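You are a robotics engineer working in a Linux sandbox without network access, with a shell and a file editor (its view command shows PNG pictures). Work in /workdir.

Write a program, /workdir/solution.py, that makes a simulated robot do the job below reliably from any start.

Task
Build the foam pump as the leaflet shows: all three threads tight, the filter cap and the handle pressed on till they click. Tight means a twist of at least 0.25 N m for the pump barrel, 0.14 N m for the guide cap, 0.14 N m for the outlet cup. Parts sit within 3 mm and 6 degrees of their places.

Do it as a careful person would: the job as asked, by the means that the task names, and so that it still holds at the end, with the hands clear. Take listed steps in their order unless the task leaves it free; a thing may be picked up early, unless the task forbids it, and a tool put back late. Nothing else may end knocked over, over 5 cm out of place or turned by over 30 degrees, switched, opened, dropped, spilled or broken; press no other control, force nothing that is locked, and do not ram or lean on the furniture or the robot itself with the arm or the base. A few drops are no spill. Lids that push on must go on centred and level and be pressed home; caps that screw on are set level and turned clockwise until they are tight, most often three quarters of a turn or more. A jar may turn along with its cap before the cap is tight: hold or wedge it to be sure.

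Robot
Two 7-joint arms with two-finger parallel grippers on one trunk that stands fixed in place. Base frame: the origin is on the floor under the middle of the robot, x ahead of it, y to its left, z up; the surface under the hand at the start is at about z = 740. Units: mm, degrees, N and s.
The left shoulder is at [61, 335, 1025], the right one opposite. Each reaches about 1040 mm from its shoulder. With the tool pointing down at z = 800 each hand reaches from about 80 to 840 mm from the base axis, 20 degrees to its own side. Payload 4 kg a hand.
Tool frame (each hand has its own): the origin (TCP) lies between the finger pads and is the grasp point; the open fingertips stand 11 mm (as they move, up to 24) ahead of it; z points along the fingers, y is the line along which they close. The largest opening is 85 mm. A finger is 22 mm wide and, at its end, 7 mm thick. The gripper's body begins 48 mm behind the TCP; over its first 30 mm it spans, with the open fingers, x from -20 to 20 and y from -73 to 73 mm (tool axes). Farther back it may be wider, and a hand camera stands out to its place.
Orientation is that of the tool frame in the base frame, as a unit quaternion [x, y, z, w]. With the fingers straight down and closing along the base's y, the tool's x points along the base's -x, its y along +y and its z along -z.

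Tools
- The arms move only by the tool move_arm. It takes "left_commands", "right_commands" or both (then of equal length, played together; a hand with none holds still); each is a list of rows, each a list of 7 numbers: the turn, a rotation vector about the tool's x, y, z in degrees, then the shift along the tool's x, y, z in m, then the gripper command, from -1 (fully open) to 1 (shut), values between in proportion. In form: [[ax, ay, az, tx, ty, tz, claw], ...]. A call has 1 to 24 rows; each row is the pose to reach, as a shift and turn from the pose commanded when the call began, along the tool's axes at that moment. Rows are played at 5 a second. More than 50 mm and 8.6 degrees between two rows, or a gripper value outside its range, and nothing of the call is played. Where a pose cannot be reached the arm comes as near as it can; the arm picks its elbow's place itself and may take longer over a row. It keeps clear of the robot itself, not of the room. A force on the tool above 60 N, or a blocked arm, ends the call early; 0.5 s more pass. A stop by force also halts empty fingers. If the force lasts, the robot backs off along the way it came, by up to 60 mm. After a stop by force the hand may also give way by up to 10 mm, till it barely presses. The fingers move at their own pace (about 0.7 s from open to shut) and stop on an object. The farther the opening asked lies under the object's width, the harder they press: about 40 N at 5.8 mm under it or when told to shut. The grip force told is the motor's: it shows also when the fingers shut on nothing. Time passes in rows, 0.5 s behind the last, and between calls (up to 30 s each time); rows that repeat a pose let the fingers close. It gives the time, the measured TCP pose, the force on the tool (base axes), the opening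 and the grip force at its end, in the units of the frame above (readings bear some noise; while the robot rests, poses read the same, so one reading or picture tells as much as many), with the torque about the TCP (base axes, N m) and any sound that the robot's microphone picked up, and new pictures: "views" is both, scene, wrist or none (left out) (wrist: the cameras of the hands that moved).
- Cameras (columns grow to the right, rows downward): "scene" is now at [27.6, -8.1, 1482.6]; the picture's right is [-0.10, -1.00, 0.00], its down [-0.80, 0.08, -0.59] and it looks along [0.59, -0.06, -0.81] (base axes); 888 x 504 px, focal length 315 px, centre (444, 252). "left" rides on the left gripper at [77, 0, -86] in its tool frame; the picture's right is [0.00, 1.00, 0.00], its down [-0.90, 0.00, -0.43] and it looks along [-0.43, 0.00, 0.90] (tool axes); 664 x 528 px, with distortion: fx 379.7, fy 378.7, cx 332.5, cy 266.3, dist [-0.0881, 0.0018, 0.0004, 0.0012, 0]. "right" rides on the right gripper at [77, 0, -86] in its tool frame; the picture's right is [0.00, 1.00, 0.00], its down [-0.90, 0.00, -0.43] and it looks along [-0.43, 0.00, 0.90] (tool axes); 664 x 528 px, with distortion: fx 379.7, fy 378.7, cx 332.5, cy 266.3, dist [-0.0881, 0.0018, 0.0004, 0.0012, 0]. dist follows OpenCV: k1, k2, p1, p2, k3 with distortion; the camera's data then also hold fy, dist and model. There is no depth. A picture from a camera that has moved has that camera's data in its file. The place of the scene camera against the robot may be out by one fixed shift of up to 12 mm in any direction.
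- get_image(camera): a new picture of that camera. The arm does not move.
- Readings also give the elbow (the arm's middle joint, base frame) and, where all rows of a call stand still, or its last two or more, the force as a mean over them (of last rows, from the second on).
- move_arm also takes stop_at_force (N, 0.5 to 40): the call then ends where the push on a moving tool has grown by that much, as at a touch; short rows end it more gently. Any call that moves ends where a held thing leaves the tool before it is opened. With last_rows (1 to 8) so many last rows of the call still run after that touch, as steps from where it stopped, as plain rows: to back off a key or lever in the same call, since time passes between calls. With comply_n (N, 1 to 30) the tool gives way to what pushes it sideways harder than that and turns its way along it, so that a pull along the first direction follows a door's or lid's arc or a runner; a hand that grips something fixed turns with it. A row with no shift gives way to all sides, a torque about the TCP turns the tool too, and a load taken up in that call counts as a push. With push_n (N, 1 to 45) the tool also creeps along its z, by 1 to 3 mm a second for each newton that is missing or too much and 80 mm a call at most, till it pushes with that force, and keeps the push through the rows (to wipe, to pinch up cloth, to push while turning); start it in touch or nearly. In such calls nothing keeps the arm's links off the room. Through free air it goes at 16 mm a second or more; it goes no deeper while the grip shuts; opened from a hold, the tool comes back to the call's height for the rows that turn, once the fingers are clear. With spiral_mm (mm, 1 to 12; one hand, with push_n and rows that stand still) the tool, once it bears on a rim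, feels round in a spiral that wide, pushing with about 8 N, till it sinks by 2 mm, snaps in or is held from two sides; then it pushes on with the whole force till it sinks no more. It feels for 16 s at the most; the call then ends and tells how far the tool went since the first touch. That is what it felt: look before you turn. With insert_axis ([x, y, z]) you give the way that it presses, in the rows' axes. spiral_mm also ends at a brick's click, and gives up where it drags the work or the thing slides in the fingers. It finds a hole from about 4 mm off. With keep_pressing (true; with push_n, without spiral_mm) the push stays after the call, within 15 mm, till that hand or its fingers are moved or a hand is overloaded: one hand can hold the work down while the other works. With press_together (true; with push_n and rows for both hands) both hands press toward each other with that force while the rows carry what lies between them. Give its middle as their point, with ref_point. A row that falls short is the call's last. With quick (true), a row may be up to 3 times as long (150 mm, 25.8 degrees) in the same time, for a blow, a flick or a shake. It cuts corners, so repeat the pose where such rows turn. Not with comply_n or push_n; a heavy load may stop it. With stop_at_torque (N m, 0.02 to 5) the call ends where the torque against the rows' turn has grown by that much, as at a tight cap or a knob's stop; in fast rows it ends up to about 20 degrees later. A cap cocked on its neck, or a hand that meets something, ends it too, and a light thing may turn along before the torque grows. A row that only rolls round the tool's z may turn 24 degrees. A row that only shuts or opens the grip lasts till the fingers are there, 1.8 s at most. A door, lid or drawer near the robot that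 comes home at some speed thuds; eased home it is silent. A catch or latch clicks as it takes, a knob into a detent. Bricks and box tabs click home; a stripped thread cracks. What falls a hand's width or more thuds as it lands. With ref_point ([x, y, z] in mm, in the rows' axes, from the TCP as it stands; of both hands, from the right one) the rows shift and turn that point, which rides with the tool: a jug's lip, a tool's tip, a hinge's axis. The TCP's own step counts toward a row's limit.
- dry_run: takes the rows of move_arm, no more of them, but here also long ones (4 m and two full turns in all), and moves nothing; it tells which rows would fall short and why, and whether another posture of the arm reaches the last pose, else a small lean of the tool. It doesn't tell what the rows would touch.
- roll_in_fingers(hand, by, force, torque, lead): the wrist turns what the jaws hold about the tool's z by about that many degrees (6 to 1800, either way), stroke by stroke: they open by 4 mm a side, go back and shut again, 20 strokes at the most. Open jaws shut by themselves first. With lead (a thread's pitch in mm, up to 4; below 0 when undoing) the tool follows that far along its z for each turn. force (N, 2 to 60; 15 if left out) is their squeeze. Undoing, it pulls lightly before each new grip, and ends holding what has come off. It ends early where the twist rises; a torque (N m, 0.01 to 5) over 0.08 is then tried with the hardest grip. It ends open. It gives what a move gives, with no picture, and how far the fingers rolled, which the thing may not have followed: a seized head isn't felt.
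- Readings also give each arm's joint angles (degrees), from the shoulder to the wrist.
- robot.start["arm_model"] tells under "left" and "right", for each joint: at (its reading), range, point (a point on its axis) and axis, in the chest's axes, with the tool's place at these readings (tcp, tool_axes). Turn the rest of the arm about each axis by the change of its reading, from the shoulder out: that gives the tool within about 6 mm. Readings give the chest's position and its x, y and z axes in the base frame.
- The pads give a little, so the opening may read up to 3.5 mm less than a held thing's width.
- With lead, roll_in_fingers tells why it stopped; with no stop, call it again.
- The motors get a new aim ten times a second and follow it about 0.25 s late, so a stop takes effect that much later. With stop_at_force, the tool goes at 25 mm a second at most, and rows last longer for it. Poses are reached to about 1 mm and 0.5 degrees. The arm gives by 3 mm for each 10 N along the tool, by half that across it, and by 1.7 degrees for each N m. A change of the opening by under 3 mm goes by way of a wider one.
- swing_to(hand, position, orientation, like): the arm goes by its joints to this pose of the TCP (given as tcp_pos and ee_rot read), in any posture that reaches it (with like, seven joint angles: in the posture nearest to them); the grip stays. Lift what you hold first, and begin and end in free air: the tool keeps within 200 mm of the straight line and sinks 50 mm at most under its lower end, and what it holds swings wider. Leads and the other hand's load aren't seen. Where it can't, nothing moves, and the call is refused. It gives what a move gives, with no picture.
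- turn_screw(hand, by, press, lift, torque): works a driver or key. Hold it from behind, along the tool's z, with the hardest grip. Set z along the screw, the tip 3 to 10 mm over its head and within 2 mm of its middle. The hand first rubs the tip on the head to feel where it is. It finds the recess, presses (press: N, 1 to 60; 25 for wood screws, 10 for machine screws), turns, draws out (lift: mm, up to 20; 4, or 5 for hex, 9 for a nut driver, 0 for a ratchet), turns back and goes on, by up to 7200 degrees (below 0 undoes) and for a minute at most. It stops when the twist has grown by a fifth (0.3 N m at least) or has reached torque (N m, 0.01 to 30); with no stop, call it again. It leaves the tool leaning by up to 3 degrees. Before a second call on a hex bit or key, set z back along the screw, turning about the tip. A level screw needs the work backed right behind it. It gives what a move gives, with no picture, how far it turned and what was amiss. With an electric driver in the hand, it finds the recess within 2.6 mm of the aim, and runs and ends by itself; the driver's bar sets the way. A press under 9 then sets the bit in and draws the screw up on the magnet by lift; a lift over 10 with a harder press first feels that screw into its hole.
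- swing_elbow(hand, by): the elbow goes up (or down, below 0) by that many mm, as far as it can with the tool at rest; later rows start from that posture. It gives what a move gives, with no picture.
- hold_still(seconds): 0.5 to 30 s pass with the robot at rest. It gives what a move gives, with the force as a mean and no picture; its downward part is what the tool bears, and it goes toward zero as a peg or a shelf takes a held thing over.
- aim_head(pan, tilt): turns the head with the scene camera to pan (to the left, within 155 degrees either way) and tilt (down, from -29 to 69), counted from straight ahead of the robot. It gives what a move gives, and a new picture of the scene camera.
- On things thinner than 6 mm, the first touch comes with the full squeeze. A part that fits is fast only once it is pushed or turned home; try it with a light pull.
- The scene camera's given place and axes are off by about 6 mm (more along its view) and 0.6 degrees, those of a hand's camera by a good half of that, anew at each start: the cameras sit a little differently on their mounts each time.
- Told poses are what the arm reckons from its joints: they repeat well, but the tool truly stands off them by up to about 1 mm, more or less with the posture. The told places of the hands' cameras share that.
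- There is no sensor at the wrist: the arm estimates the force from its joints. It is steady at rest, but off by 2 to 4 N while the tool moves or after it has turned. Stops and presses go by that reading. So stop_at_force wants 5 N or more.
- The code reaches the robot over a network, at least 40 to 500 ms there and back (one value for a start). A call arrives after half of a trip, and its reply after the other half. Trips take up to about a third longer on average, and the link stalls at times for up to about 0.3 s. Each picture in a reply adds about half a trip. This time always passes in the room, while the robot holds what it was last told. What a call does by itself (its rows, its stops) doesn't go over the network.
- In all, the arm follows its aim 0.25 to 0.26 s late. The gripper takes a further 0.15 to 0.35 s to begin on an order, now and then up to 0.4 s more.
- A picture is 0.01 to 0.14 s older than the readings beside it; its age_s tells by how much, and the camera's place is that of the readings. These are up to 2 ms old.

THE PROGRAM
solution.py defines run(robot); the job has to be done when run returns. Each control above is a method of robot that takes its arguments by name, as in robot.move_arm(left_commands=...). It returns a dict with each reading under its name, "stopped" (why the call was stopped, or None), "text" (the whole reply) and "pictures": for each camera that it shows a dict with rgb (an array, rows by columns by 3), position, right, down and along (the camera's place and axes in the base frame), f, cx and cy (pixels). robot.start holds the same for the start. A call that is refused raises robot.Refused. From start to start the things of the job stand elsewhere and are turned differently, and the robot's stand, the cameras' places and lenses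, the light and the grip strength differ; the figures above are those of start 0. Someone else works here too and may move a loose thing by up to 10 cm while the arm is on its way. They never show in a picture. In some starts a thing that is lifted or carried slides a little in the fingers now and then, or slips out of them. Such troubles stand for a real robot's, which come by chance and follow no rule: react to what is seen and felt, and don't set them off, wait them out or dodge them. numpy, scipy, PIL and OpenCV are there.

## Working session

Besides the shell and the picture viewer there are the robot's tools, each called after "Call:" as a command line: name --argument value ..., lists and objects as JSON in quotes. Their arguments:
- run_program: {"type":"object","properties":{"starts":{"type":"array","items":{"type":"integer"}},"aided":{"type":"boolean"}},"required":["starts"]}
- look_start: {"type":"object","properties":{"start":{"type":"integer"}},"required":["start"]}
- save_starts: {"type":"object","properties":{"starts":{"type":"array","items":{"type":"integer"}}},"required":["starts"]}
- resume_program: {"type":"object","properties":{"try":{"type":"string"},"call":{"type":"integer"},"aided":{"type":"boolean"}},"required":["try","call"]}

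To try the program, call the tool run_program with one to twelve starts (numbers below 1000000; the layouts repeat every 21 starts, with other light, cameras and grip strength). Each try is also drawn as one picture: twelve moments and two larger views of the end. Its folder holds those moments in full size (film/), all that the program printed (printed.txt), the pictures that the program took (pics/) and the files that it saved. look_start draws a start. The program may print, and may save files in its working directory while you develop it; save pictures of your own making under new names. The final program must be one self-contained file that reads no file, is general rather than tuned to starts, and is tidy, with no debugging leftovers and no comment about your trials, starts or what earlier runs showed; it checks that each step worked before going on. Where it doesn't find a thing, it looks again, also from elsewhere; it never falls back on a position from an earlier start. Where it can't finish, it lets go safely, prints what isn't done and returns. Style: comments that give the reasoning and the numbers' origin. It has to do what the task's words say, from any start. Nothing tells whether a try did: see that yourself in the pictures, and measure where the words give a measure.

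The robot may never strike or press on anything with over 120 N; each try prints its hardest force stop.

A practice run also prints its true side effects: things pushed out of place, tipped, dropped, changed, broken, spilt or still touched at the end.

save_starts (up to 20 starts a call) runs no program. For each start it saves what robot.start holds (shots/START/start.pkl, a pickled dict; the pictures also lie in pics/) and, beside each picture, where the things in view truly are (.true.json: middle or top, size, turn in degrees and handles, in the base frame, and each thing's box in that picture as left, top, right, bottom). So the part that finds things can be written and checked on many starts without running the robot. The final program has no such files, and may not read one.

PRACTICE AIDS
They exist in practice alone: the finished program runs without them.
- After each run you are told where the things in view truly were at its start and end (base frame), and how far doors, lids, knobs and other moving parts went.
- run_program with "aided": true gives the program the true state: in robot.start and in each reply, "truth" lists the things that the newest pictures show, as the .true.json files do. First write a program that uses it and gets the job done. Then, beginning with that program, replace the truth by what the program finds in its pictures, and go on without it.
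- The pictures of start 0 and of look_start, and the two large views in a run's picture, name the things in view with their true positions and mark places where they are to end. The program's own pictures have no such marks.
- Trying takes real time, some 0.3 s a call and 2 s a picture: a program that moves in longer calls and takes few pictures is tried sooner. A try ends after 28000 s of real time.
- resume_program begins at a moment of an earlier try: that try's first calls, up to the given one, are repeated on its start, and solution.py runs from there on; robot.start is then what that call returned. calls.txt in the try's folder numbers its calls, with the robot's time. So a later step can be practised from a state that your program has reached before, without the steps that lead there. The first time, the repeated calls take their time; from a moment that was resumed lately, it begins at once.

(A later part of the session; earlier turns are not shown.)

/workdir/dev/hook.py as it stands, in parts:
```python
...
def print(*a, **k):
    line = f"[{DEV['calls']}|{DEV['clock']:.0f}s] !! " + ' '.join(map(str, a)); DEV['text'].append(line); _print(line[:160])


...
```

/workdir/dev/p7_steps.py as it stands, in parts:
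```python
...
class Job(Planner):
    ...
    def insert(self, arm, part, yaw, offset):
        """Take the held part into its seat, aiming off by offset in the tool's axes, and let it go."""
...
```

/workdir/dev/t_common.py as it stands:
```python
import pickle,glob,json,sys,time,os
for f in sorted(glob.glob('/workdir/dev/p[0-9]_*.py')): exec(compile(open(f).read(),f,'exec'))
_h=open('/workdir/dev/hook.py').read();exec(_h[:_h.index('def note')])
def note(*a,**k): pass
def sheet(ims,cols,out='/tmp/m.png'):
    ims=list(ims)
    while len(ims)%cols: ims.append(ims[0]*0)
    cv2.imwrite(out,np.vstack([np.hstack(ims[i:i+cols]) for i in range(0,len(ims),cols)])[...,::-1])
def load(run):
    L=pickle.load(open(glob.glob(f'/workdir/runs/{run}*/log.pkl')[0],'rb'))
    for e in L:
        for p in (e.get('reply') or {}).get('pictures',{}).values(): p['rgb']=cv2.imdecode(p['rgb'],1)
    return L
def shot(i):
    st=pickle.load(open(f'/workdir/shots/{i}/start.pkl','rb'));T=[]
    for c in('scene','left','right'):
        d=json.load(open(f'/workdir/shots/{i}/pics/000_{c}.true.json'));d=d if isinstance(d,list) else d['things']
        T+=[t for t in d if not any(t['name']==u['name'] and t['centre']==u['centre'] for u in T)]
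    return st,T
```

Call:
run_program --starts '[58,69,70,71,72,73,74,75,76,77,78,79]' --aided true

```text
start 58: the program ran to its end; ended at 1034 s after 298 calls; force stops 0; side effects: none; picture: runs/022_start58/film.png
truly, at the start (base frame, mm): marble middle [683.0, 349.0, 748.0], turned 144.0 degrees; valve cage middle [711.0, 494.0, 750.0], turned -26.0 degrees; marble middle [812.0, 379.0, 748.0], turned -99.0 degrees; valve cage middle [633.0, 259.0, 750.0], turned 12.0 degrees; barrel seal middle [450.0, 350.0, 760.0], turned -99.0 degrees; piston middle [554.0, 496.0, 803.0], turned 99.0 degrees; rubber buffer middle [699.0, 84.0, 745.0], turned -180.0 degrees; air filter middle [856.0, -180.0, 753.0], turned 98.0 degrees; pump barrel middle [716.0, 190.0, 792.0], turned 43.0 degrees; guide cap middle [342.0, -161.0, 751.0], turned 66.0 degrees; pump handle middle [576.0, -223.0, 753.0], turned 115.0 degrees; outlet cup middle [453.0, -176.0, 763.0], turned 153.0 degrees; filter cap middle [604.0, -131.0, 755.0], turned -175.0 degrees; parts board middle [442.0, 300.0, 749.0], turned -99.0 degrees; foam pump base middle [605.0, 100.0, 763.0], turned -90.0 degrees
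truly, at the end (base frame, mm): valve cage middle [606.0, 21.0, 789.0], turned -26.0 degrees; marble middle [605.0, 22.0, 785.0], turned -46.0 degrees; barrel seal middle [605.0, 100.0, 769.0], turned -99.0 degrees; rubber buffer middle [605.0, 99.0, 893.0], turned 179.0 degrees; air filter middle [605.0, 178.0, 770.0], turned 99.0 degrees; pump barrel middle [605.0, 100.0, 824.0], turned 33.0 degrees; guide cap middle [605.0, 100.0, 876.0], turned 68.0 degrees; pump handle middle [606.0, 100.0, 921.0], turned 130.0 degrees; outlet cup middle [605.0, 22.0, 797.0], turned 154.0 degrees; filter cap middle [605.0, 178.0, 772.0], turned -146.0 degrees; parts board middle [442.0, 300.0, 749.0], turned -99.0 degrees
[159|384s] !! outlet cup: it does not go in
[227|757s] !! guide cap: it is not where it was
[298|1034s] !! The pump is built.
cpu 61

start 69: the program ran to its end; ended at 810 s after 243 calls; force stops 0; side effects: none; picture: runs/022_start69/film.png
truly, at the start (base frame, mm): marble middle [458.0, 159.0, 748.0], turned 13.0 degrees; valve cage middle [708.0, 245.0, 750.0], turned -136.0 degrees; marble middle [466.0, -77.0, 748.0], turned 175.0 degrees; valve cage middle [414.0, 13.0, 750.0], turned 37.0 degrees; barrel seal middle [565.0, 249.0, 760.0], turned -85.0 degrees; piston middle [546.0, 391.0, 803.0], turned -120.0 degrees; rubber buffer middle [611.0, -237.0, 745.0], turned 13.0 degrees; air filter middle [408.0, -167.0, 753.0], turned -117.0 degrees; pump barrel middle [715.0, 69.0, 792.0], turned -60.0 degrees; guide cap middle [487.0, 3.0, 751.0], turned 122.0 degrees; pump handle middle [705.0, -172.0, 753.0], turned 7.0 degrees; outlet cup middle [589.0, -476.0, 763.0], turned -101.0 degrees; filter cap middle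 [726.0, -48.0, 755.0], turned 77.0 degrees; parts board middle [570.0, 198.0, 749.0], turned -85.0 degrees; foam pump base middle [605.0, -50.0, 763.0], turned -90.0 degrees
truly, at the end (base frame, mm): barrel seal middle [606.0, -50.0, 769.0], turned -85.0 degrees; piston middle [550.0, 364.0, 754.0], turned -175.0 degrees; rubber buffer middle [611.0, -237.0, 745.0], turned 13.0 degrees; air filter middle [605.0, 28.0, 770.0], turned -117.0 degrees; pump barrel middle [605.0, -50.0, 824.0], turned -65.0 degrees; guide cap middle [487.0, 3.0, 751.0], turned 122.0 degrees; pump handle middle [705.0, -172.0, 753.0], turned 7.0 degrees; outlet cup middle [605.0, -128.0, 797.0], turned -100.0 degrees; filter cap middle [605.0, 28.0, 772.0], turned 82.0 degrees
[119|292s] !! filter cap: it is not where it was
[183|540s] !! pump barrel: it slipped out of the fingers
[220|733s] !! piston: it slipped out of the fingers
[222|736s] !! piston: no hand can get at it where it seems to be
[224|743s] !! piston: no hand can get at it where it seems to be
[226|750s] !! piston: no hand can get at it where it seems to be
[228|757s] !! piston: no hand can get at it where it seems to be
[230|763s] !! piston: no hand can get at it where it seems to be
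[232|770s] !! piston: no hand can get at it where it seems to be
[234|776s] !! piston: no hand can get at it where it seems to be
[236|783s] !! piston: no hand can get at it where it seems to be
[238|790s] !! piston: no hand can get at it where it seems to be
[240|796s] !! piston: no hand can get at it where it seems to be
[242|803s] !! piston: no hand can get at it where it seems to be
[242|803s] !! Given up: the piston could not be fitted.
[243|810s] !! Not fitted: piston, guide cap, rubber buffer, pump handle
cpu 96

start 70: the program ran to its end; ended at 1035 s after 315 calls; force stops 0; side effects: none; picture: runs/022_start70/film.png
truly, at the start (base frame, mm): marble middle [534.0, 131.0, 748.0], turned 7.0 degrees; valve cage middle [669.0, 142.0, 750.0], turned -106.0 degrees; marble middle [661.0, 363.0, 748.0], turned 118.0 degrees; valve cage middle [476.0, -23.0, 750.0], turned -152.0 degrees; barrel seal middle [443.0, 256.0, 760.0], turned -65.0 degrees; piston middle [751.0, 57.0, 803.0], turned 73.0 degrees; rubber buffer middle [505.0, -395.0, 745.0], turned 99.0 degrees; air filter middle [886.0, -335.0, 753.0], turned 27.0 degrees; pump barrel middle [599.0, 260.0, 792.0], turned 31.0 degrees; guide cap middle [766.0, -269.0, 751.0], turned -161.0 degrees; pump handle middle [493.0, -314.0, 753.0], turned 125.0 degrees; outlet cup middle [583.0, -519.0, 763.0], turned -28.0 degrees; filter cap middle [658.0, -335.0, 755.0], turned 154.0 degrees; parts board middle [465.0, 210.0, 749.0], turned -65.0 degrees; foam pump base middle [655.0, -50.0, 763.0], turned -90.0 degrees
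truly, at the end (base frame, mm): valve cage middle [655.0, -129.0, 789.0], turned -136.0 degrees; barrel seal middle [655.0, -51.0, 769.0], turned -66.0 degrees; piston middle [655.0, -51.0, 859.0], turned 57.0 degrees; rubber buffer middle [655.0, -50.0, 893.0], turned 100.0 degrees; air filter middle [655.0, 28.0, 770.0], turned 11.0 degrees; pump barrel middle [655.0, -51.0, 824.0], turned 17.0 degrees; guide cap middle [655.0, -51.0, 876.0], turned -167.0 degrees; pump handle middle [655.0, -51.0, 921.0], turned 126.0 degrees; outlet cup middle [655.0, -129.0, 797.0], turned -27.0 degrees; filter cap middle [655.0, 27.0, 772.0], turned 154.0 degrees
[288|982s] !! pump handle: it is not where it was
[315|1034s] !! The pump is built.
cpu 56

start 71: the program ran to its end; ended at 976 s after 293 calls; force stops 0; side effects: none; picture: runs/022_start71/film.png
truly, at the start (base frame, mm): marble middle [718.0, 263.0, 748.0], turned -144.0 degrees; valve cage middle [728.0, 75.0, 750.0], turned -19.0 degrees; marble middle [456.0, 370.0, 748.0], turned 9.0 degrees; valve cage middle [661.0, 349.0, 750.0], turned 91.0 degrees; barrel seal middle [583.0, 358.0, 760.0], turned -106.0 degrees; piston middle [757.0, 339.0, 803.0], turned -124.0 degrees; rubber buffer middle [726.0, -81.0, 745.0], turned 180.0 degrees; air filter middle [528.0, -157.0, 753.0], turned -164.0 degrees; pump barrel middle [708.0, 498.0, 792.0], turned 118.0 degrees; guide cap middle [399.0, 113.0, 751.0], turned -50.0 degrees; pump handle middle [444.0, -127.0, 753.0], turned -42.0 degrees; outlet cup middle [678.0, -388.0, 763.0], turned -146.0 degrees; filter cap middle [361.0, -195.0, 755.0], turned -44.0 degrees; parts board middle [569.0, 309.0, 749.0], turned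 -106.0 degrees; foam pump base middle [605.0, 50.0, 763.0], turned -90.0 degrees
truly, at the end (base frame, mm): marble middle [605.0, -28.0, 785.0], turned -135.0 degrees; valve cage middle [605.0, -28.0, 789.0], turned -16.0 degrees; barrel seal middle [606.0, 50.0, 769.0], turned -102.0 degrees; rubber buffer middle [606.0, 50.0, 893.0], turned -180.0 degrees; air filter middle [605.0, 128.0, 770.0], turned -162.0 degrees; pump barrel middle [605.0, 50.0, 824.0], turned 104.0 degrees; guide cap middle [605.0, 50.0, 876.0], turned -52.0 degrees; pump handle middle [605.0, 50.0, 921.0], turned -43.0 degrees; outlet cup middle [605.0, -28.0, 797.0], turned -144.0 degrees; filter cap middle [606.0, 127.0, 773.0], turned -45.0 degrees
[95|232s] !! barrel seal: it does not go in
[100|243s] !! barrel seal: it does not go in
[259|902s] !! rubber buffer: it does not go in
[293|976s] !! The pump is built.
cpu 58

start 72: the program ran to its end; ended at 995 s after 313 calls; force stops 0; side effects: none; picture: runs/022_start72/film.png
truly, at the start (base frame, mm): marble middle [455.0, 267.0, 748.0], turned 57.0 degrees; valve cage middle [718.0, 264.0, 750.0], turned 83.0 degrees; marble middle [494.0, 26.0, 748.0], turned -81.0 degrees; valve cage middle [747.0, 312.0, 750.0], turned -23.0 degrees; barrel seal middle [604.0, 233.0, 760.0], turned -100.0 degrees; piston middle [722.0, -6.0, 803.0], turned 146.0 degrees; rubber buffer middle [690.0, -211.0, 745.0], turned 13.0 degrees; air filter middle [608.0, -361.0, 753.0], turned 119.0 degrees; pump barrel middle [820.0, 335.0, 792.0], turned 139.0 degrees; guide cap middle [557.0, -452.0, 751.0], turned -46.0 degrees; pump handle middle [433.0, -459.0, 753.0], turned -26.0 degrees; outlet cup middle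 [689.0, -304.0, 763.0], turned 123.0 degrees; filter cap middle [443.0, -181.0, 755.0], turned 29.0 degrees; foam pump base middle [605.0, -50.0, 763.0], turned -90.0 degrees; parts board middle [595.0, 183.0, 749.0], turned -100.0 degrees
truly, at the end (base frame, mm): marble middle [605.0, -50.0, 784.0], turned 59.0 degrees; valve cage middle [606.0, -128.0, 789.0], turned 82.0 degrees; marble middle [605.0, -128.0, 785.0], turned -146.0 degrees; valve cage middle [606.0, -50.0, 788.0], turned -22.0 degrees; barrel seal middle [605.0, -50.0, 769.0], turned -100.0 degrees; piston middle [606.0, -50.0, 859.0], turned 152.0 degrees; rubber buffer middle [605.0, -50.0, 893.0], turned 14.0 degrees; air filter middle [605.0, 28.0, 770.0], turned 118.0 degrees; pump barrel middle [605.0, -50.0, 824.0], turned 129.0 degrees; guide cap middle [605.0, -50.0, 876.0], turned -46.0 degrees; pump handle middle [606.0, -50.0, 921.0], turned -31.0 degrees; outlet cup middle [605.0, -128.0, 797.0], turned 124.0 degrees; filter cap middle [605.0, 28.0, 772.0], turned 29.0 degrees
[264|900s] !! rubber buffer: it does not go in
[272|912s] !! rubber buffer: it does not go in
[286|941s] !! pump handle: it slipped out of the fingers
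[313|995s] !! The pump is built.
cpu 58

start 73: the program ran to its end; ended at 1084 s after 296 calls; force stops 0; side effects: none; picture: runs/022_start73/film.png
truly, at the start (base frame, mm): marble middle [460.0, 151.0, 748.0], turned -63.0 degrees; valve cage middle [790.0, 245.0, 750.0], turned -85.0 degrees; marble middle [686.0, 5.0, 748.0], turned 84.0 degrees; valve cage middle [622.0, 347.0, 750.0], turned 101.0 degrees; barrel seal middle [483.0, 400.0, 760.0], turned -72.0 degrees; piston middle [682.0, 226.0, 803.0], turned 57.0 degrees; rubber buffer middle [540.0, -136.0, 745.0], turned -84.0 degrees; air filter middle [721.0, 75.0, 753.0], turned 132.0 degrees; pump barrel middle [690.0, 329.0, 792.0], turned -18.0 degrees; guide cap middle [429.0, 65.0, 751.0], turned -74.0 degrees; pump handle middle [407.0, -377.0, 753.0], turned -110.0 degrees; outlet cup middle [621.0, -229.0, 763.0], turned -110.0 degrees; filter cap middle [419.0, -32.0, 755.0], turned -98.0 degrees; parts board middle [499.0, 351.0, 749.0], turned -72.0 degrees; foam pump base middle [605.0, 50.0, 763.0], turned -90.0 degrees
truly, at the end (base frame, mm): marble middle [605.0, -28.0, 785.0], turned -65.0 degrees; valve cage middle [605.0, -28.0, 789.0], turned -80.0 degrees; barrel seal middle [605.0, 50.0, 769.0], turned -71.0 degrees; rubber buffer middle [605.0, 50.0, 893.0], turned -84.0 degrees; air filter middle [606.0, 127.0, 770.0], turned 131.0 degrees; pump barrel middle [605.0, 50.0, 824.0], turned -32.0 degrees; guide cap middle [605.0, 50.0, 876.0], turned -74.0 degrees; pump handle middle [605.0, 50.0, 921.0], turned -111.0 degrees; outlet cup middle [605.0, -28.0, 797.0], turned -97.0 degrees; filter cap middle [605.0, 128.0, 772.0],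 turned -98.0 degrees; parts board middle [499.0, 351.0, 749.0], turned -72.0 degrees
[138|350s] !! outlet cup: it slipped out of the fingers
[140|354s] !! outlet cup: it does not sit in its seat
[296|1084s] !! The pump is built.
cpu 63

start 74: the program ran to its end; ended at 994 s after 296 calls; force stops 0; side effects: none; picture: runs/022_start74/film.png
truly, at the start (base frame, mm): marble middle [812.0, 283.0, 748.0], turned 172.0 degrees; valve cage middle [663.0, 105.0, 750.0], turned -156.0 degrees; marble middle [486.0, -20.0, 748.0], turned 178.0 degrees; valve cage middle [505.0, -209.0, 750.0], turned 30.0 degrees; barrel seal middle [485.0, 257.0, 760.0], turned -66.0 degrees; piston middle [740.0, -74.0, 803.0], turned -59.0 degrees; rubber buffer middle [607.0, -450.0, 745.0], turned -7.0 degrees; air filter middle [853.0, -346.0, 753.0], turned -57.0 degrees; pump barrel middle [664.0, 208.0, 792.0], turned -85.0 degrees; guide cap middle [597.0, -351.0, 751.0], turned -175.0 degrees; pump handle middle [753.0, -461.0, 753.0], turned 139.0 degrees; outlet cup middle [541.0, -433.0, 763.0], turned 116.0 degrees; filter cap middle [747.0, -249.0, 755.0], turned -54.0 degrees; foam pump base middle [605.0, -100.0, 763.0], turned -90.0 degrees; parts board middle [506.0, 211.0, 749.0], turned -66.0 degrees
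truly, at the end (base frame, mm): marble middle [605.0, -178.0, 785.0], turned 138.0 degrees; valve cage middle [605.0, -178.0, 789.0], turned 161.0 degrees; valve cage middle [605.0, -100.0, 788.0], turned 31.0 degrees; barrel seal middle [605.0, -99.0, 769.0], turned -66.0 degrees; piston middle [605.0, -100.0, 859.0], turned -60.0 degrees; rubber buffer middle [605.0, -100.0, 893.0], turned -7.0 degrees; pump barrel middle [605.0, -100.0, 824.0], turned -22.0 degrees; guide cap middle [605.0, -100.0, 876.0], turned -173.0 degrees; pump handle middle [605.0, -101.0, 921.0], turned 138.0 degrees; outlet cup middle [605.0, -178.0, 797.0], turned 118.0 degrees; filter cap middle [604.0, -22.0, 772.0], turned -54.0 degrees
[164|486s] !! pump barrel: it slipped out of the fingers
[296|994s] !! The pump is built.
cpu 59

start 75: the program ran to its end; ended at 963 s after 290 calls; force stops 0; side effects: none; picture: runs/022_start75/film.png
truly, at the start (base frame, mm): marble middle [480.0, 229.0, 748.0], turned 100.0 degrees; valve cage middle [784.0, 394.0, 750.0], turned 105.0 degrees; marble middle [460.0, 149.0, 748.0], turned -164.0 degrees; valve cage middle [607.0, 158.0, 750.0], turned -164.0 degrees; barrel seal middle [566.0, 335.0, 760.0], turned -85.0 degrees; piston middle [754.0, 181.0, 803.0], turned -95.0 degrees; rubber buffer middle [490.0, 77.0, 745.0], turned 45.0 degrees; air filter middle [392.0, -308.0, 753.0], turned -175.0 degrees; pump barrel middle [779.0, 257.0, 792.0], turned 179.0 degrees; guide cap middle [374.0, -38.0, 751.0], turned 78.0 degrees; pump handle middle [569.0, -290.0, 753.0], turned -33.0 degrees; outlet cup middle [658.0, -256.0, 763.0], turned 66.0 degrees; filter cap middle [687.0, -327.0, 755.0],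 turned 88.0 degrees; parts board middle [571.0, 284.0, 749.0], turned -85.0 degrees; foam pump base middle [605.0, 0.0, 763.0], turned -90.0 degrees
truly, at the end (base frame, mm): valve cage middle [604.0, -78.0, 789.0], turned 104.0 degrees; marble middle [604.0, -78.0, 785.0], turned 157.0 degrees; barrel seal middle [604.0, 0.0, 769.0], turned -85.0 degrees; piston middle [604.0, 0.0, 859.0], turned -96.0 degrees; rubber buffer middle [604.0, 0.0, 893.0], turned 45.0 degrees; air filter middle [605.0, 78.0, 770.0], turned -176.0 degrees; pump barrel middle [605.0, 0.0, 824.0], turned 166.0 degrees; guide cap middle [605.0, 0.0, 876.0], turned 70.0 degrees; pump handle middle [604.0, 0.0, 921.0], turned -35.0 degrees; outlet cup middle [604.0, -78.0, 797.0], turned 66.0 degrees; filter cap middle [606.0, 78.0, 773.0], turned 88.0 degrees
[290|963s] !! The pump is built.
cpu 55

start 76: the program ran to its end; ended at 962 s after 282 calls; force stops 0; side effects: none; picture: runs/022_start76/film.png
truly, at the start (base frame, mm): marble middle [801.0, 441.0, 748.0], turned -52.0 degrees; valve cage middle [548.0, 79.0, 750.0], turned -141.0 degrees; marble middle [725.0, 382.0, 748.0], turned 82.0 degrees; valve cage middle [747.0, 98.0, 750.0], turned 20.0 degrees; barrel seal middle [518.0, 391.0, 760.0], turned -56.0 degrees; piston middle [475.0, 65.0, 803.0], turned -74.0 degrees; rubber buffer middle [705.0, -128.0, 745.0], turned 100.0 degrees; air filter middle [799.0, 56.0, 753.0], turned -158.0 degrees; pump barrel middle [752.0, 253.0, 792.0], turned -7.0 degrees; guide cap middle [615.0, -157.0, 751.0], turned -164.0 degrees; pump handle middle [384.0, -81.0, 753.0], turned -99.0 degrees; outlet cup middle [713.0, -349.0, 763.0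], turned 116.0 degrees; filter cap middle [619.0, -256.0, 755.0], turned -97.0 degrees; parts board middle [547.0, 349.0, 749.0], turned -56.0 degrees; foam pump base middle [655.0, 50.0, 763.0], turned -90.0 degrees
truly, at the end (base frame, mm): marble middle [653.0, -28.0, 785.0], turned 75.0 degrees; valve cage middle [654.0, -27.0, 789.0], turned 17.0 degrees; barrel seal middle [654.0, 51.0, 769.0], turned -57.0 degrees; rubber buffer middle [654.0, 51.0, 893.0], turned 117.0 degrees; air filter middle [656.0, 127.0, 770.0], turned -157.0 degrees; pump barrel middle [654.0, 50.0, 824.0], turned -20.0 degrees; guide cap middle [654.0, 50.0, 876.0], turned -149.0 degrees; pump handle middle [654.0, 50.0, 921.0], turned -100.0 degrees; outlet cup middle [653.0, -28.0, 797.0], turned 117.0 degrees; filter cap middle [656.0, 128.0, 772.0], turned -68.0 degrees; parts board middle [547.0, 349.0, 749.0], turned -56.0 degrees
[282|962s] !! The pump is built.
cpu 55

start 77: the program ran to its end; ended at 1025 s after 294 calls; force stops 0; side effects: none; picture: runs/022_start77/film.png
truly, at the start (base frame, mm): marble middle [493.0, 1.0, 748.0], turned -114.0 degrees; valve cage middle [501.0, -45.0, 750.0], turned 33.0 degrees; marble middle [686.0, 431.0, 748.0], turned 12.0 degrees; valve cage middle [688.0, 211.0, 750.0], turned -69.0 degrees; barrel seal middle [491.0, 324.0, 760.0], turned -82.0 degrees; piston middle [602.0, 190.0, 803.0], turned 30.0 degrees; rubber buffer middle [768.0, -208.0, 745.0], turned 28.0 degrees; air filter middle [443.0, -216.0, 753.0], turned -110.0 degrees; pump barrel middle [787.0, 116.0, 792.0], turned -108.0 degrees; guide cap middle [515.0, -176.0, 751.0], turned -174.0 degrees; pump handle middle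 [662.0, -414.0, 753.0], turned -82.0 degrees; outlet cup middle [666.0, -182.0, 763.0], turned 43.0 degrees; filter cap middle [692.0, -308.0, 755.0], turned -168.0 degrees; parts board middle [498.0, 273.0, 749.0], turned -82.0 degrees; foam pump base middle [655.0, 0.0, 763.0], turned -90.0 degrees
truly, at the end (base frame, mm): marble middle [654.0, -79.0, 785.0], turned -11.0 degrees; valve cage middle [655.0, -79.0, 789.0], turned -81.0 degrees; barrel seal middle [654.0, -1.0, 769.0], turned -83.0 degrees; piston middle [654.0, -1.0, 859.0], turned 29.0 degrees; rubber buffer middle [654.0, -1.0, 893.0], turned 28.0 degrees; air filter middle [653.0, 77.0, 770.0], turned -111.0 degrees; pump barrel middle [654.0, -1.0, 824.0], turned -118.0 degrees; guide cap middle [654.0, -1.0, 876.0], turned -177.0 degrees; pump handle middle [654.0, -1.0, 921.0], turned -82.0 degrees; outlet cup middle [654.0, -79.0, 797.0], turned 44.0 degrees; filter cap middle [654.0, 77.0, 773.0], turned -168.0 degrees; parts board middle [498.0, 273.0, 749.0], turned -82.0 degrees
[85|230s] !! air filter: it slipped out of the fingers
[294|1025s] !! The pump is built.
cpu 56

start 78: the program ran to its end; ended at 1024 s after 284 calls; force stops 0; side effects: none; picture: runs/022_start78/film.png
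truly, at the start (base frame, mm): marble middle [462.0, 101.0, 748.0], turned 83.0 degrees; valve cage middle [606.0, 349.0, 750.0], turned 122.0 degrees; marble middle [685.0, 77.0, 748.0], turned 85.0 degrees; valve cage middle [597.0, 278.0, 750.0], turned 107.0 degrees; barrel seal middle [511.0, 305.0, 760.0], turned -89.0 degrees; piston middle [759.0, 300.0, 803.0], turned 79.0 degrees; rubber buffer middle [485.0, -132.0, 745.0], turned -47.0 degrees; air filter middle [580.0, -422.0, 753.0], turned -138.0 degrees; pump barrel middle [624.0, 181.0, 792.0], turned -74.0 degrees; guide cap middle [532.0, -213.0, 751.0], turned 27.0 degrees; pump handle middle [376.0, -372.0, 753.0], turned 39.0 degrees; outlet cup middle [651.0, -167.0, 763.0], turned -70.0 degrees; filter cap middle [689.0, -240.0, 755.0], turned 169.0 degrees; parts board middle [513.0, 254.0, 749.0], turned -89.0 degrees; foam pump base middle [605.0, 0.0, 763.0], turned -90.0 degrees
truly, at the end (base frame, mm): valve cage middle [605.0, -78.0, 789.0], turned 121.0 degrees; marble middle [605.0, -78.0, 785.0], turned 44.0 degrees; barrel seal middle [605.0, 0.0, 769.0], turned -89.0 degrees; rubber buffer middle [605.0, 0.0, 893.0], turned -46.0 degrees; air filter middle [605.0, 78.0, 770.0], turned -137.0 degrees; pump barrel middle [605.0, 0.0, 824.0], turned -86.0 degrees; guide cap middle [605.0, 0.0, 876.0], turned 26.0 degrees; pump handle middle [605.0, 0.0, 921.0], turned 39.0 degrees; outlet cup middle [605.0, -78.0, 797.0], turned -69.0 degrees; filter cap middle [605.0, 78.0, 773.0], turned 168.0 degrees
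[284|1024s] !! The pump is built.
cpu 59

start 79: the program ran to its end; ended at 1168 s after 384 calls; force stops 0; side effects: none; picture: runs/022_start79/film.png
truly, at the start (base frame, mm): marble middle [683.0, 349.0, 748.0], turned 144.0 degrees; valve cage middle [711.0, 494.0, 750.0], turned -26.0 degrees; marble middle [812.0, 379.0, 748.0], turned -99.0 degrees; valve cage middle [633.0, 259.0, 750.0], turned 12.0 degrees; barrel seal middle [450.0, 350.0, 760.0], turned -99.0 degrees; piston middle [554.0, 496.0, 803.0], turned 99.0 degrees; rubber buffer middle [699.0, 84.0, 745.0], turned -180.0 degrees; air filter middle [856.0, -180.0, 753.0], turned 98.0 degrees; pump barrel middle [716.0, 190.0, 792.0], turned 43.0 degrees; guide cap middle [342.0, -161.0, 751.0], turned 66.0 degrees; pump handle middle [576.0, -223.0, 753.0], turned 115.0 degrees; outlet cup middle [453.0, -176.0, 763.0], turned 153.0 degrees; filter cap middle [604.0, -131.0, 755.0], turned -175.0 degrees; parts board middle [442.0, 300.0, 749.0], turned -99.0 degrees; foam pump base middle [605.0, 100.0, 763.0], turned -90.0 degrees
truly, at the end (base frame, mm): marble middle [609.0, 8.0, 785.0], turned 143.0 degrees; valve cage middle [609.0, 8.0, 789.0], turned -25.0 degrees; barrel seal middle [610.0, 86.0, 769.0], turned -97.0 degrees; rubber buffer middle [610.0, 86.0, 893.0], turned 179.0 degrees; air filter middle [611.0, 163.0, 770.0], turned 99.0 degrees; pump barrel middle [610.0, 86.0, 824.0], turned 136.0 degrees; guide cap middle [610.0, 86.0, 876.0], turned 61.0 degrees; pump handle middle [611.0, 86.0, 921.0], turned 115.0 degrees; outlet cup middle [609.0, 8.0, 797.0], turned 155.0 degrees; filter cap middle [611.0, 164.0, 773.0], turned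 -175.0 degrees; parts board middle [438.0, 300.0, 749.0], turned -98.0 degrees
[58|129s] !! valve cage: it is not where it was
[77|173s] !! valve cage: the base is not where it was
[202|538s] !! pump barrel: it is not where it was
[241|633s] !! pump barrel: it is nowhere on the table
[243|638s] !! pump barrel: it does not sit in its seat
[249|660s] !! pump barrel: it is not where it was
[305|895s] !! piston: it does not go in
[384|1168s] !! The pump is built.
cpu 86
```

```bash
cd /workdir/runs; sed -n '/step piston/,$p' 022_start69/notes.txt | head -24 | cut -c1-170; echo; awk -F'[][|]' '$2>=50 && $2<=82' 022_start79/notes.txt | cut -c1-170; echo;  awk -F'[][|]' '$2>=198 && $2<=255' 022_start79/notes.txt | cut -c1-170; grep -h "\] tamp" 022_*/notes.txt | awk '{print $3,$4}' | sort | uniq -c;  grep -h "\] tamp barrel" 022_*/notes.txt | cut -c1-120
```

```text
[213|715s] step piston
[216|724s] measure piston 0.70 [545.7 391.6 740.1]y0 fit=0.78 ERR [-0.3  0.6 -0.4] z740 t0 y-120
[216|724s] plan piston left [ 30. -10.   0.] 30 None 0
[219|730s] grip piston 12.20 36.90 [-0.3  0.8 -1. ]
[220|733s] !! piston: it slipped out of the fingers
[220|733s] step piston
[222|736s] sight piston 0.72 [562.7 301.  762.5]/98@103 ERR [-1.1 -2.6  0.1] z716 t98 y-175
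[222|736s] !! piston: no hand can get at it where it seems to be
[222|736s] step piston
[224|743s] sight piston 0.70 [562.7 302.2 762.5]/98@103 ERR [-1.1 -1.4  0.1] z716 t98 y-175
[224|743s] !! piston: no hand can get at it where it seems to be
[224|743s] step piston
[226|750s] sight piston 0.70 [562.7 302.2 762.5]/98@103 ERR [-1.1 -1.4  0.1] z716 t98 y-175
[226|750s] !! piston: no hand can get at it where it seems to be
[226|750s] step piston
[228|757s] sight piston 0.70 [562.7 302.2 762.5]/98@103 ERR [-1.1 -1.4  0.1] z716 t98 y-175
[228|757s] !! piston: no hand can get at it where it seems to be
[228|757s] step piston
[230|763s] sight piston 0.70 [562.7 302.2 762.5]/98@103 ERR [-1.1 -1.4  0.1] z716 t98 y-175
[230|763s] !! piston: no hand can get at it where it seems to be
[230|763s] step piston
[232|770s] sight piston 0.70 [562.7 302.2 762.5]/98@103 ERR [-1.1 -1.4  0.1] z716 t98 y-175
[232|770s] !! piston: no hand can get at it where it seems to be
[232|770s] step piston

[52|120s] insert marble 8.37 [0.2 0.  8.3] [ 0.8 -0.6 -0.5] None ERR [ 0.2  0.2 -0.2] z785 t1 y144
[56|125s] base [605.4 100.  739.8]y-90 fit=0.79
[56|125s] seated marble 0.77 [ 0.1 -0.   1.1]y-0 fit=0.93 ERR [ 0.2 -0.1  0.6] z772 t31 y147
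[56|125s] step valve cage
[58|129s] measure valve cage 0.14 [628.1 248.3 739.8]y0 fit=0.23 ERR [ 109.1 -144.7   -0.5] z740 t0 y3
[58|129s] !! valve cage: it is not where it was
[58|129s] step valve cage
[60|133s] sight valve cage 0.40 [518.  402.8 739.8]y0 ERR [-1.   9.8 -0.5] z740 t0 y3
[62|138s] sight valve cage 0.24 [518.  402.8 739.8]y0 ERR [-1.   9.8 -0.5] z740 t0 y3
[64|143s] sight valve cage 0.49 [520.  394.8 739.8]y0 ERR [ 1.   1.8 -0.5] z740 t0 y3
[66|147s] sight valve cage 0.49 [519.6 394.  739.8]y0 ERR [ 0.6  1.  -0.5] z740 t0 y3
[68|152s] sight valve cage 0.65 [520.  394.8 739.8]y0 ERR [ 1.   1.8 -0.5] z740 t0 y3
[70|157s] measure valve cage 0.77 [518.3 393.5 739.8]y0 fit=0.77 ERR [-0.7  0.5 -0.5] z740 t0 y3
[70|157s] plan valve cage left [75.  0.  0.] 75 None 0
[73|163s] grip valve cage 23.10 33.20 [ 1.  -0.4  0.5]
[75|168s] hold valve cage [-0.1  0.5 -0.1]y0 [-5.8 -0.  -5.3]/3@-180 0.79 fit=0.27 ERR [ 0.1 -0.4 -0.2] z810 t2 y0
[75|168s] base [609.9  97.  739.8]y-91 fit=0.32
[77|173s] sight base 0.69 [611.2  85.4 739.8]y-91
[77|173s] !! valve cage: the base is not where it was
[79|179s] hold valve cage [ 0.1 -0.1 -0.1]y0 [ 0.2 -0.1 -0.3]y0 0.82 fit=0.81 ERR [-0.5  0.3 -0.4] z806 t1 y0
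[79|179s] base [609.8  85.8 739.8]y-91 fit=0.71

[200|534s] base [610.3  85.7 739.8]y-91 fit=0.67
[200|534s] seated outlet cup 0.59 [-0.1  0.1 -0.2]y-0 fit=0.74 ERR [ 0.1  0.7 -0.9] z773 t0 y155
[200|534s] step pump barrel
[202|538s] measure pump barrel 0.14 [716.3 177.3 739.8]y0 fit=0.11 ERR [ 177.3 -208.7   26.5] z732 t92 y139
[202|538s] !! pump barrel: it is not where it was
[202|538s] step pump barrel
[204|541s] sight pump barrel 0.45 [519.1 367.3 739.8]y0 ERR [-19.9 -18.7  26.5] z732 t92 y139
[206|546s] sight pump barrel 0.39 [562.3 408.9 739.8]y0 ERR [23.3 22.9 26.5] z732 t92 y139
[208|551s] sight pump barrel 0.32 [544.3 404.9 739.8]y0 ERR [ 5.3 18.9 26.5] z732 t92 y139
[210|556s] sight pump barrel 0.31 [546.7 394.5 739.8]y0 ERR [ 7.7  8.5 26.5] z732 t92 y139
[212|560s] sight pump barrel 0.37 [509.1 371.7 739.8]y0 ERR [-29.9 -14.3  26.5] z732 t92 y139
[214|565s] sight pump barrel 0.33 [507.9 360.5 739.8]y0 ERR [-31.1 -25.5  26.5] z732 t92 y139
[217|574s] sight pump barrel 0.41 [508.3 361.3 739.8]y0 ERR [-30.7 -24.7  26.5] z732 t92 y139
[219|578s] sight pump barrel 0.05 [778.7  41.3 739.8]y0 ERR [ 239.7 -344.7   26.5] z732 t92 y139
[221|583s] sight pump barrel 0.03 [778.3  38.5 739.8]y0 ERR [ 239.3 -347.5   26.5] z732 t92 y139
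[223|587s] sight pump barrel 0.03 [778.3  38.5 739.8]y0 ERR [ 239.3 -347.5   26.5] z732 t92 y139
[226|596s] sight pump barrel 0.23 [560.7 392.9 739.8]y0 ERR [21.7  6.9 26.5] z732 t92 y139
[228|600s] sight pump barrel 0.25 [555.1 405.3 739.8]y0 ERR [16.1 19.3 26.5] z732 t92 y139
[230|605s] sight pump barrel 0.24 [554.7 404.1 739.8]y0 ERR [15.7 18.1 26.5] z732 t92 y139
[232|610s] sight pump barrel 0.34 [564.7 409.7 739.8]y0 ERR [25.7 23.7 26.5] z732 t92 y139
[235|619s] sight pump barrel 0.50 [561.1 411.3 739.8]y0 ERR [22.1 25.3 26.5] z732 t92 y139
[237|624s] sight pump barrel 0.49 [513.9 375.3 739.8]y0 ERR [-25.1 -10.7  26.5] z732 t92 y139
[239|629s] sight pump barrel 0 None
[241|633s] sight pump barrel 0 None
[241|633s] !! pump barrel: it is nowhere on the table
[241|633s] step pump barrel
[243|638s] base [609.9  85.5 739.8]y-91 fit=0.77
[243|638s] seated pump barrel 0.12 [-0.4  0.6  8.6]y0 fit=0.34 ERR [  71.5 -300.1   67. ] z732 t92 y139
[243|638s] seated pump barrel 0.01 [ 0.9 -4.3 -0.1]/9@90 fit=0.38 ERR [  74.7 -301.6   57.7] z732 t92 y139
[243|638s] !! pump barrel: it does not sit in its seat
[243|638s] step pump barrel
[246|649s] sight pump barrel 0.51 [485.7 332.4 767.3]/90@38 ERR [-11.9 -20.9   1.3] z732 t92 y139
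[249|660s] measure pump barrel 0.36 [565.6 410.2 766.5]/90@-139 fit=0.40 ERR [-13.  -10.4   0.5] z732 t92 y139
[249|660s] !! pump barrel: it is not where it was
[249|660s] step pump barrel
[252|670s] sight pump barrel 0.82 [578.2 420.9 767.7]/92@-138 ERR [ 0.1 -0.4  0.3] z732 t92 y139
[254|678s] measure pump barrel 0.73 [578.1 419.8 767.9]/91@-140 fit=0.66 ERR [-1.5  0.2  0.6] z732 t92 y139
[254|678s] plan pump barrel left [ 39.7 -19.    0. ] 135 [640.  330.  739.8] 0.00
     12 barrel seal
     12 filter cap
     11 pump handle
[117|283s] tamp barrel seal [-0.4 -0.5  0.5] [-0.5 -0.4  1.2] ERR [-0.   0.1  1.4] z767 t0 y-99
[114|283s] tamp barrel seal [ 0.6 -0.1  0.4] [ 0.3 -0.9  1.1] ERR [-0.3 -0.5 -2. ] z767 t0 y-85
[129|325s] tamp barrel seal [ 0.2 -0.1  0.5] [-0.4 -1.   4.8] ERR [1.1 1.  0.5] z767 t0 y-66
[112|270s] tamp barrel seal [0.2 0.2 0.7] [1.5 0.6 1.1] ERR [ 1.2 -0.2 -0.5] z767 t0 y-102
[113|267s] tamp barrel seal [0.2 0.5 0.4] [-2.3  0.5  4.7] ERR [ 0.6  0.3 -0.4] z767 t0 y-100
[103|264s] tamp barrel seal [-0.2  0.5  0.7] [0.6 0.1 0.3] ERR [0.5 0.5 0.8] z767 t0 y-71
[107|263s] tamp barrel seal [ 0.4 -0.2  0.3] [-0.3 -1.3  2.7] ERR [-0.  -0.3  1. ] z767 t0 y-66
[113|260s] tamp barrel seal [-0.   0.1  0.2] [-1.6 -1.1  1.6] ERR [ 0.2 -0.2 -0.2] z767 t0 y-85
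[110|240s] tamp barrel seal [-0.3 -0.1  1. ] [-1.7 -0.1  1.7] ERR [ 0.  -0.1  0.4] z767 t0 y-56
[120|317s] tamp barrel seal [-0.2  0.6  0.9] [-1.3  0.4  5. ] ERR [ 0.  -0.4  1.1] z767 t0 y-84
[112|285s] tamp barrel seal [-0.8 -0.3  0.4] [ 0.2 -0.1  0.5] ERR [-1.1 -0.8  2.4] z767 t0 y-89
[142|308s] tamp barrel seal [ 0.2 -0.2  0.2] [0.1 0.4 1.9] ERR [-0.8  0.9  0.2] z767 t0 y-98
```

View /workdir/runs/022_start69/film.png

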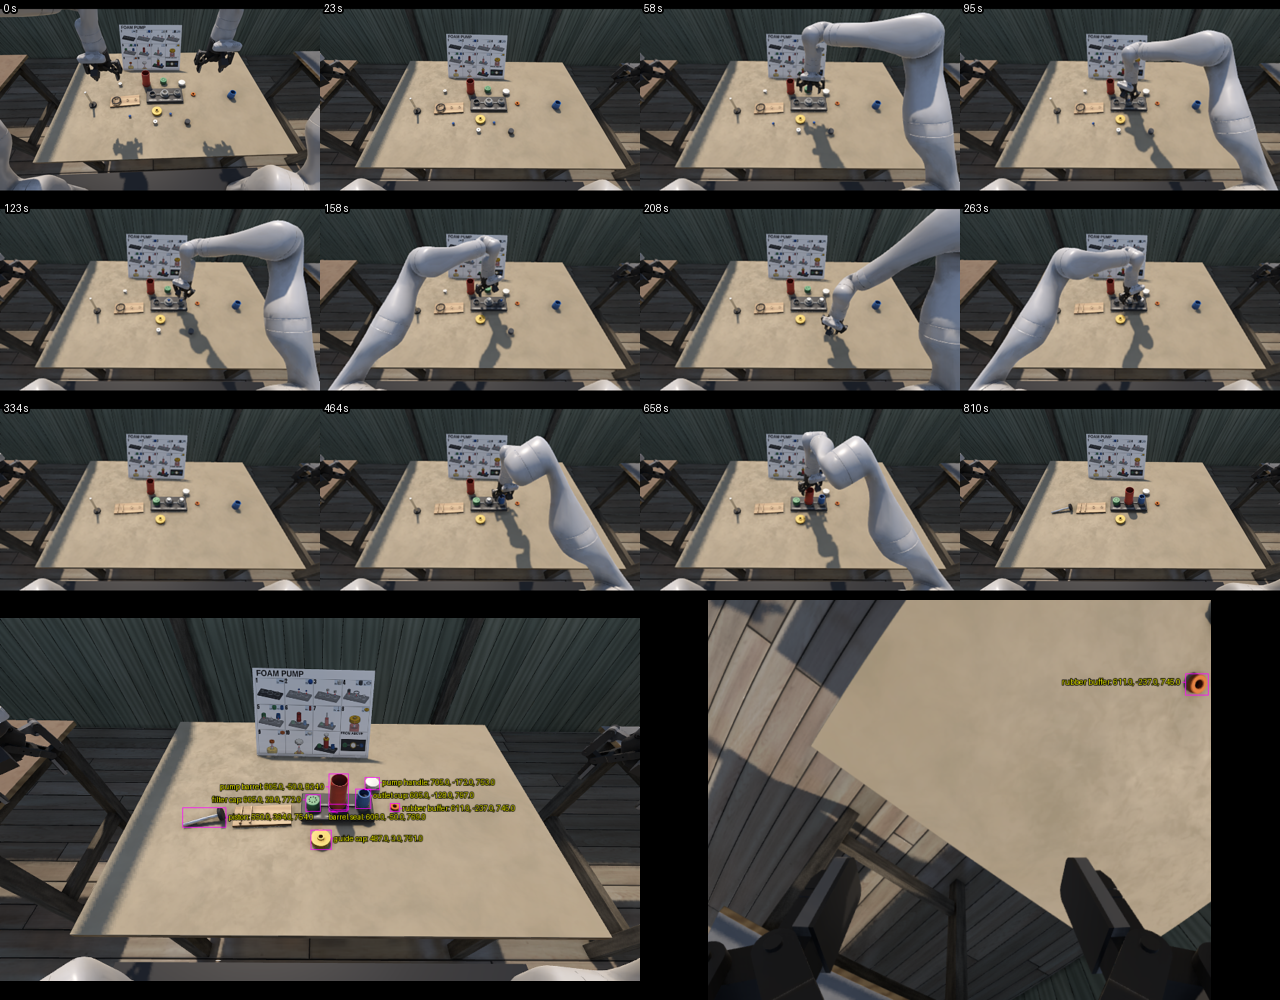

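```bash
cd /workdir/dev; cat lg.py; python3 lg.py 022_start79 44 60 | cut -c1-220; cat > /tmp/v.py <<'E'
import sys;sys.path.insert(0,'/workdir/dev')
from t_common import *
L=load('022_start79');ims=[]
for e in L:
    r=e.get('reply')
    if r and 40<e['call']<62 and r['pictures']:
        for h,p in r['pictures'].items():
            im=cv2.resize(p['rgb'],(440,350));cv2.putText(im,f"{e['call']} {h}",(5,20),0,.7,(255,255,0),2);ims.append(im)
        print(e['call'],[(t['name'][-6:],np.round(t['centre']).tolist(),t['tilt']) for t in r['truth'] if t['name'] in('pump barrel','valve cage','foam pump base')])
sheet(ims,3)
E
python3 /tmp/v.py
```

```text
# usage: lg.py run from to : compact listing of calls
import sys,glob,pickle,numpy as np
np.set_printoptions(suppress=True,precision=1,linewidth=220)
L=pickle.load(open(glob.glob(f'/workdir/runs/{sys.argv[1]}*/log.pkl')[0],'rb'));a,b=int(sys.argv[2]),int(sys.argv[3]);prev=0
for e in L:
    if 'reply' in e:
        r=e['reply'];dt=r.get('clock',prev)-prev;prev=r.get('clock',prev)
    if not a<=e['call']<=b: continue
    if 'note' in e: print('   #',e['note'],e['values'][:230]);continue
    kw=e['kw'];h=kw.get('hand') or ('left' if 'left_commands' in kw else 'right');rows=kw.get(h+'_commands')
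    if h+'_tcp_pos' not in r: print(e['call'],e['name']);continue
    print(e['call'],e['name'][:4],h[0],f'{dt:.1f}s',f'{len(rows)}r {np.array(rows[-1][3:6])*1000}' if rows else '',{k:v for k,v in kw.items() if not k.endswith('commands') and k not in('hand','like','orientation')} or '',r[h+'_tcp_pos'],'w',r[h+'_grip_width'],'g',r[h+'_gripper_force'],'F',r[h+'_wrist_force'],r['stopped'] or '',r.get('heard') or '')
44 move l 1.1s 1r [ 0. -0.  0.]  [682.9, 349.2, 766.0] w 16.1 g 25.3 F [0.1, 1.2, -1.2]  
   # grip marble 16.10 25.30 [ 0.1  1.2 -1.2]
45 move l 5.5s 24r [ 203.3 -243.4  -58.5]  [628.1, 37.3, 825.3] w 16.1 g 24.6 F [0.3, 0.2, -1.4]  
46 move l 1.2s 3r [0. 0. 0.]  [628.0, 37.0, 826.0] w 16.1 g 25.1 F [1.1, 0.1, -0.9]  
47 move l 0.7s 1r [0. 0. 0.] {'views': 'wrist'} [628.0, 37.0, 825.9] w 16.1 g 25.7 F [0.9, 0.2, -0.9]  
   # hold marble [-0.1 -0.  -0.4]y-0 [-0.2 -0.  -0.3]y-0 0.85 fit=0.85 ERR [-0.2 -0.2 -0.2] z800 t1 y144
   # base [605.1 100.1 739.8]y-90 fit=0.79
48 move l 2.3s 7r [27.2 -1.3 10.8]  [604.9, 21.7, 815.1] w 16.1 g 25.4 F [-1.2, -0.5, 0.3]  
49 move l 1.0s 2r [-0.3  0.2 -0. ]  [604.9, 22.8, 815.3] w 16.1 g 25.7 F [-0.1, -0.9, 0.8]  
50 move l 0.9s 2r [-0.  -0.3  0.1]  [604.8, 22.8, 814.9] w 16.1 g 25.6 F [0.0, -0.9, 0.6]  
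51 move l 1.0s 2r [-0.  -0.3 -0.1]  [604.9, 22.1, 814.8] w 16.1 g 25.5 F [-0.7, 1.7, -0.6]  
52 move l 1.1s 3r [-0.2 -0.   4. ] {'stop_at_force': 7} [605.4, 22.3, 810.9] w 16.1 g 25.8 F [0.8, -0.6, -0.5]  
   # insert marble 8.37 [0.2 0.  8.3] [ 0.8 -0.6 -0.5] None ERR [ 0.2  0.2 -0.2] z785 t1 y144
53 move l 1.1s 1r [0. 0. 0.]  [605.4, 22.2, 811.0] w 27.9 g 0.1 F [0.2, -0.6, -1.0]  
54 move l 1.0s 2r [  0.1   0.  -15. ]  [605.5, 21.6, 825.9] w 27.9 g 0.1 F [0.0, -1.2, -0.4]  
55 move l 2.5s 6r [-29.8   0.3   2.8]  [631.0, 37.0, 823.2] w 85.1 g 0.1 F [-0.9, -2.7, 0.2]  
56 move l 0.8s 1r [ 0. -0.  0.] {'views': 'wrist'} [631.1, 37.0, 823.5] w 85.1 g 0.0 F [-0.8, -3.1, -0.1]  
   # base [605.4 100.  739.8]y-90 fit=0.79
   # seated marble 0.77 [ 0.1 -0.   1.1]y-0 fit=0.93 ERR [ 0.2 -0.1  0.6] z772 t31 y147
   # step valve cage
57 move l 3.6s 13r [-143.5  191.4  -11.1]  [659.0, 274.4, 834.1] w 85.1 g 0.0 F [2.2, -0.3, -1.0]  
58 move l 0.8s 1r [-0. -0.  0.] {'views': 'wrist'} [659.0, 274.3, 834.2] w 85.1 g 0.1 F [2.5, 0.6, -1.2]  
   # measure valve cage 0.14 [628.1 248.3 739.8]y0 fit=0.23 ERR [ 109.1 -144.7   -0.5] z740 t0 y3
   # step valve cage
59 move l 2.5s 9r [  69.5    1.7 -135.6]  [598.4, 242.1, 969.9] w 85.1 g 0.1 F [1.6, -0.2, -0.6]  
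60 move l 0.7s 1r [ 0. -0.  0.] {'views': 'wrist'} [598.4, 242.1, 969.8] w 85.1 g 0.1 F [1.0, 1.2, -0.3]  
   # sight valve cage 0.40 [518.  402.8 739.8]y0 ERR [-1.   9.8 -0.5] z740 t0 y3
47 [('e cage', [711.0, 494.0, 750.0], 0), ('e cage', [519.0, 393.0, 750.0], 0), ('barrel', [537.0, 361.0, 766.0], 92), ('p base', [605.0, 100.0, 763.0], 0)]
56 [('e cage', [711.0, 494.0, 750.0], 0), ('e cage', [519.0, 393.0, 750.0], 0), ('barrel', [537.0, 361.0, 766.0], 92), ('p base', [605.0, 100.0, 763.0], 0)]
58 [('e cage', [711.0, 494.0, 750.0], 0), ('e cage', [519.0, 393.0, 750.0], 0), ('barrel', [537.0, 361.0, 766.0], 92), ('p base', [605.0, 100.0, 763.0], 0)]
60 [('e cage', [711.0, 494.0, 750.0], 0), ('e cage', [519.0, 393.0, 750.0], 0), ('barrel', [537.0, 361.0, 766.0], 92), ('p base', [605.0, 100.0, 763.0], 0)]
```

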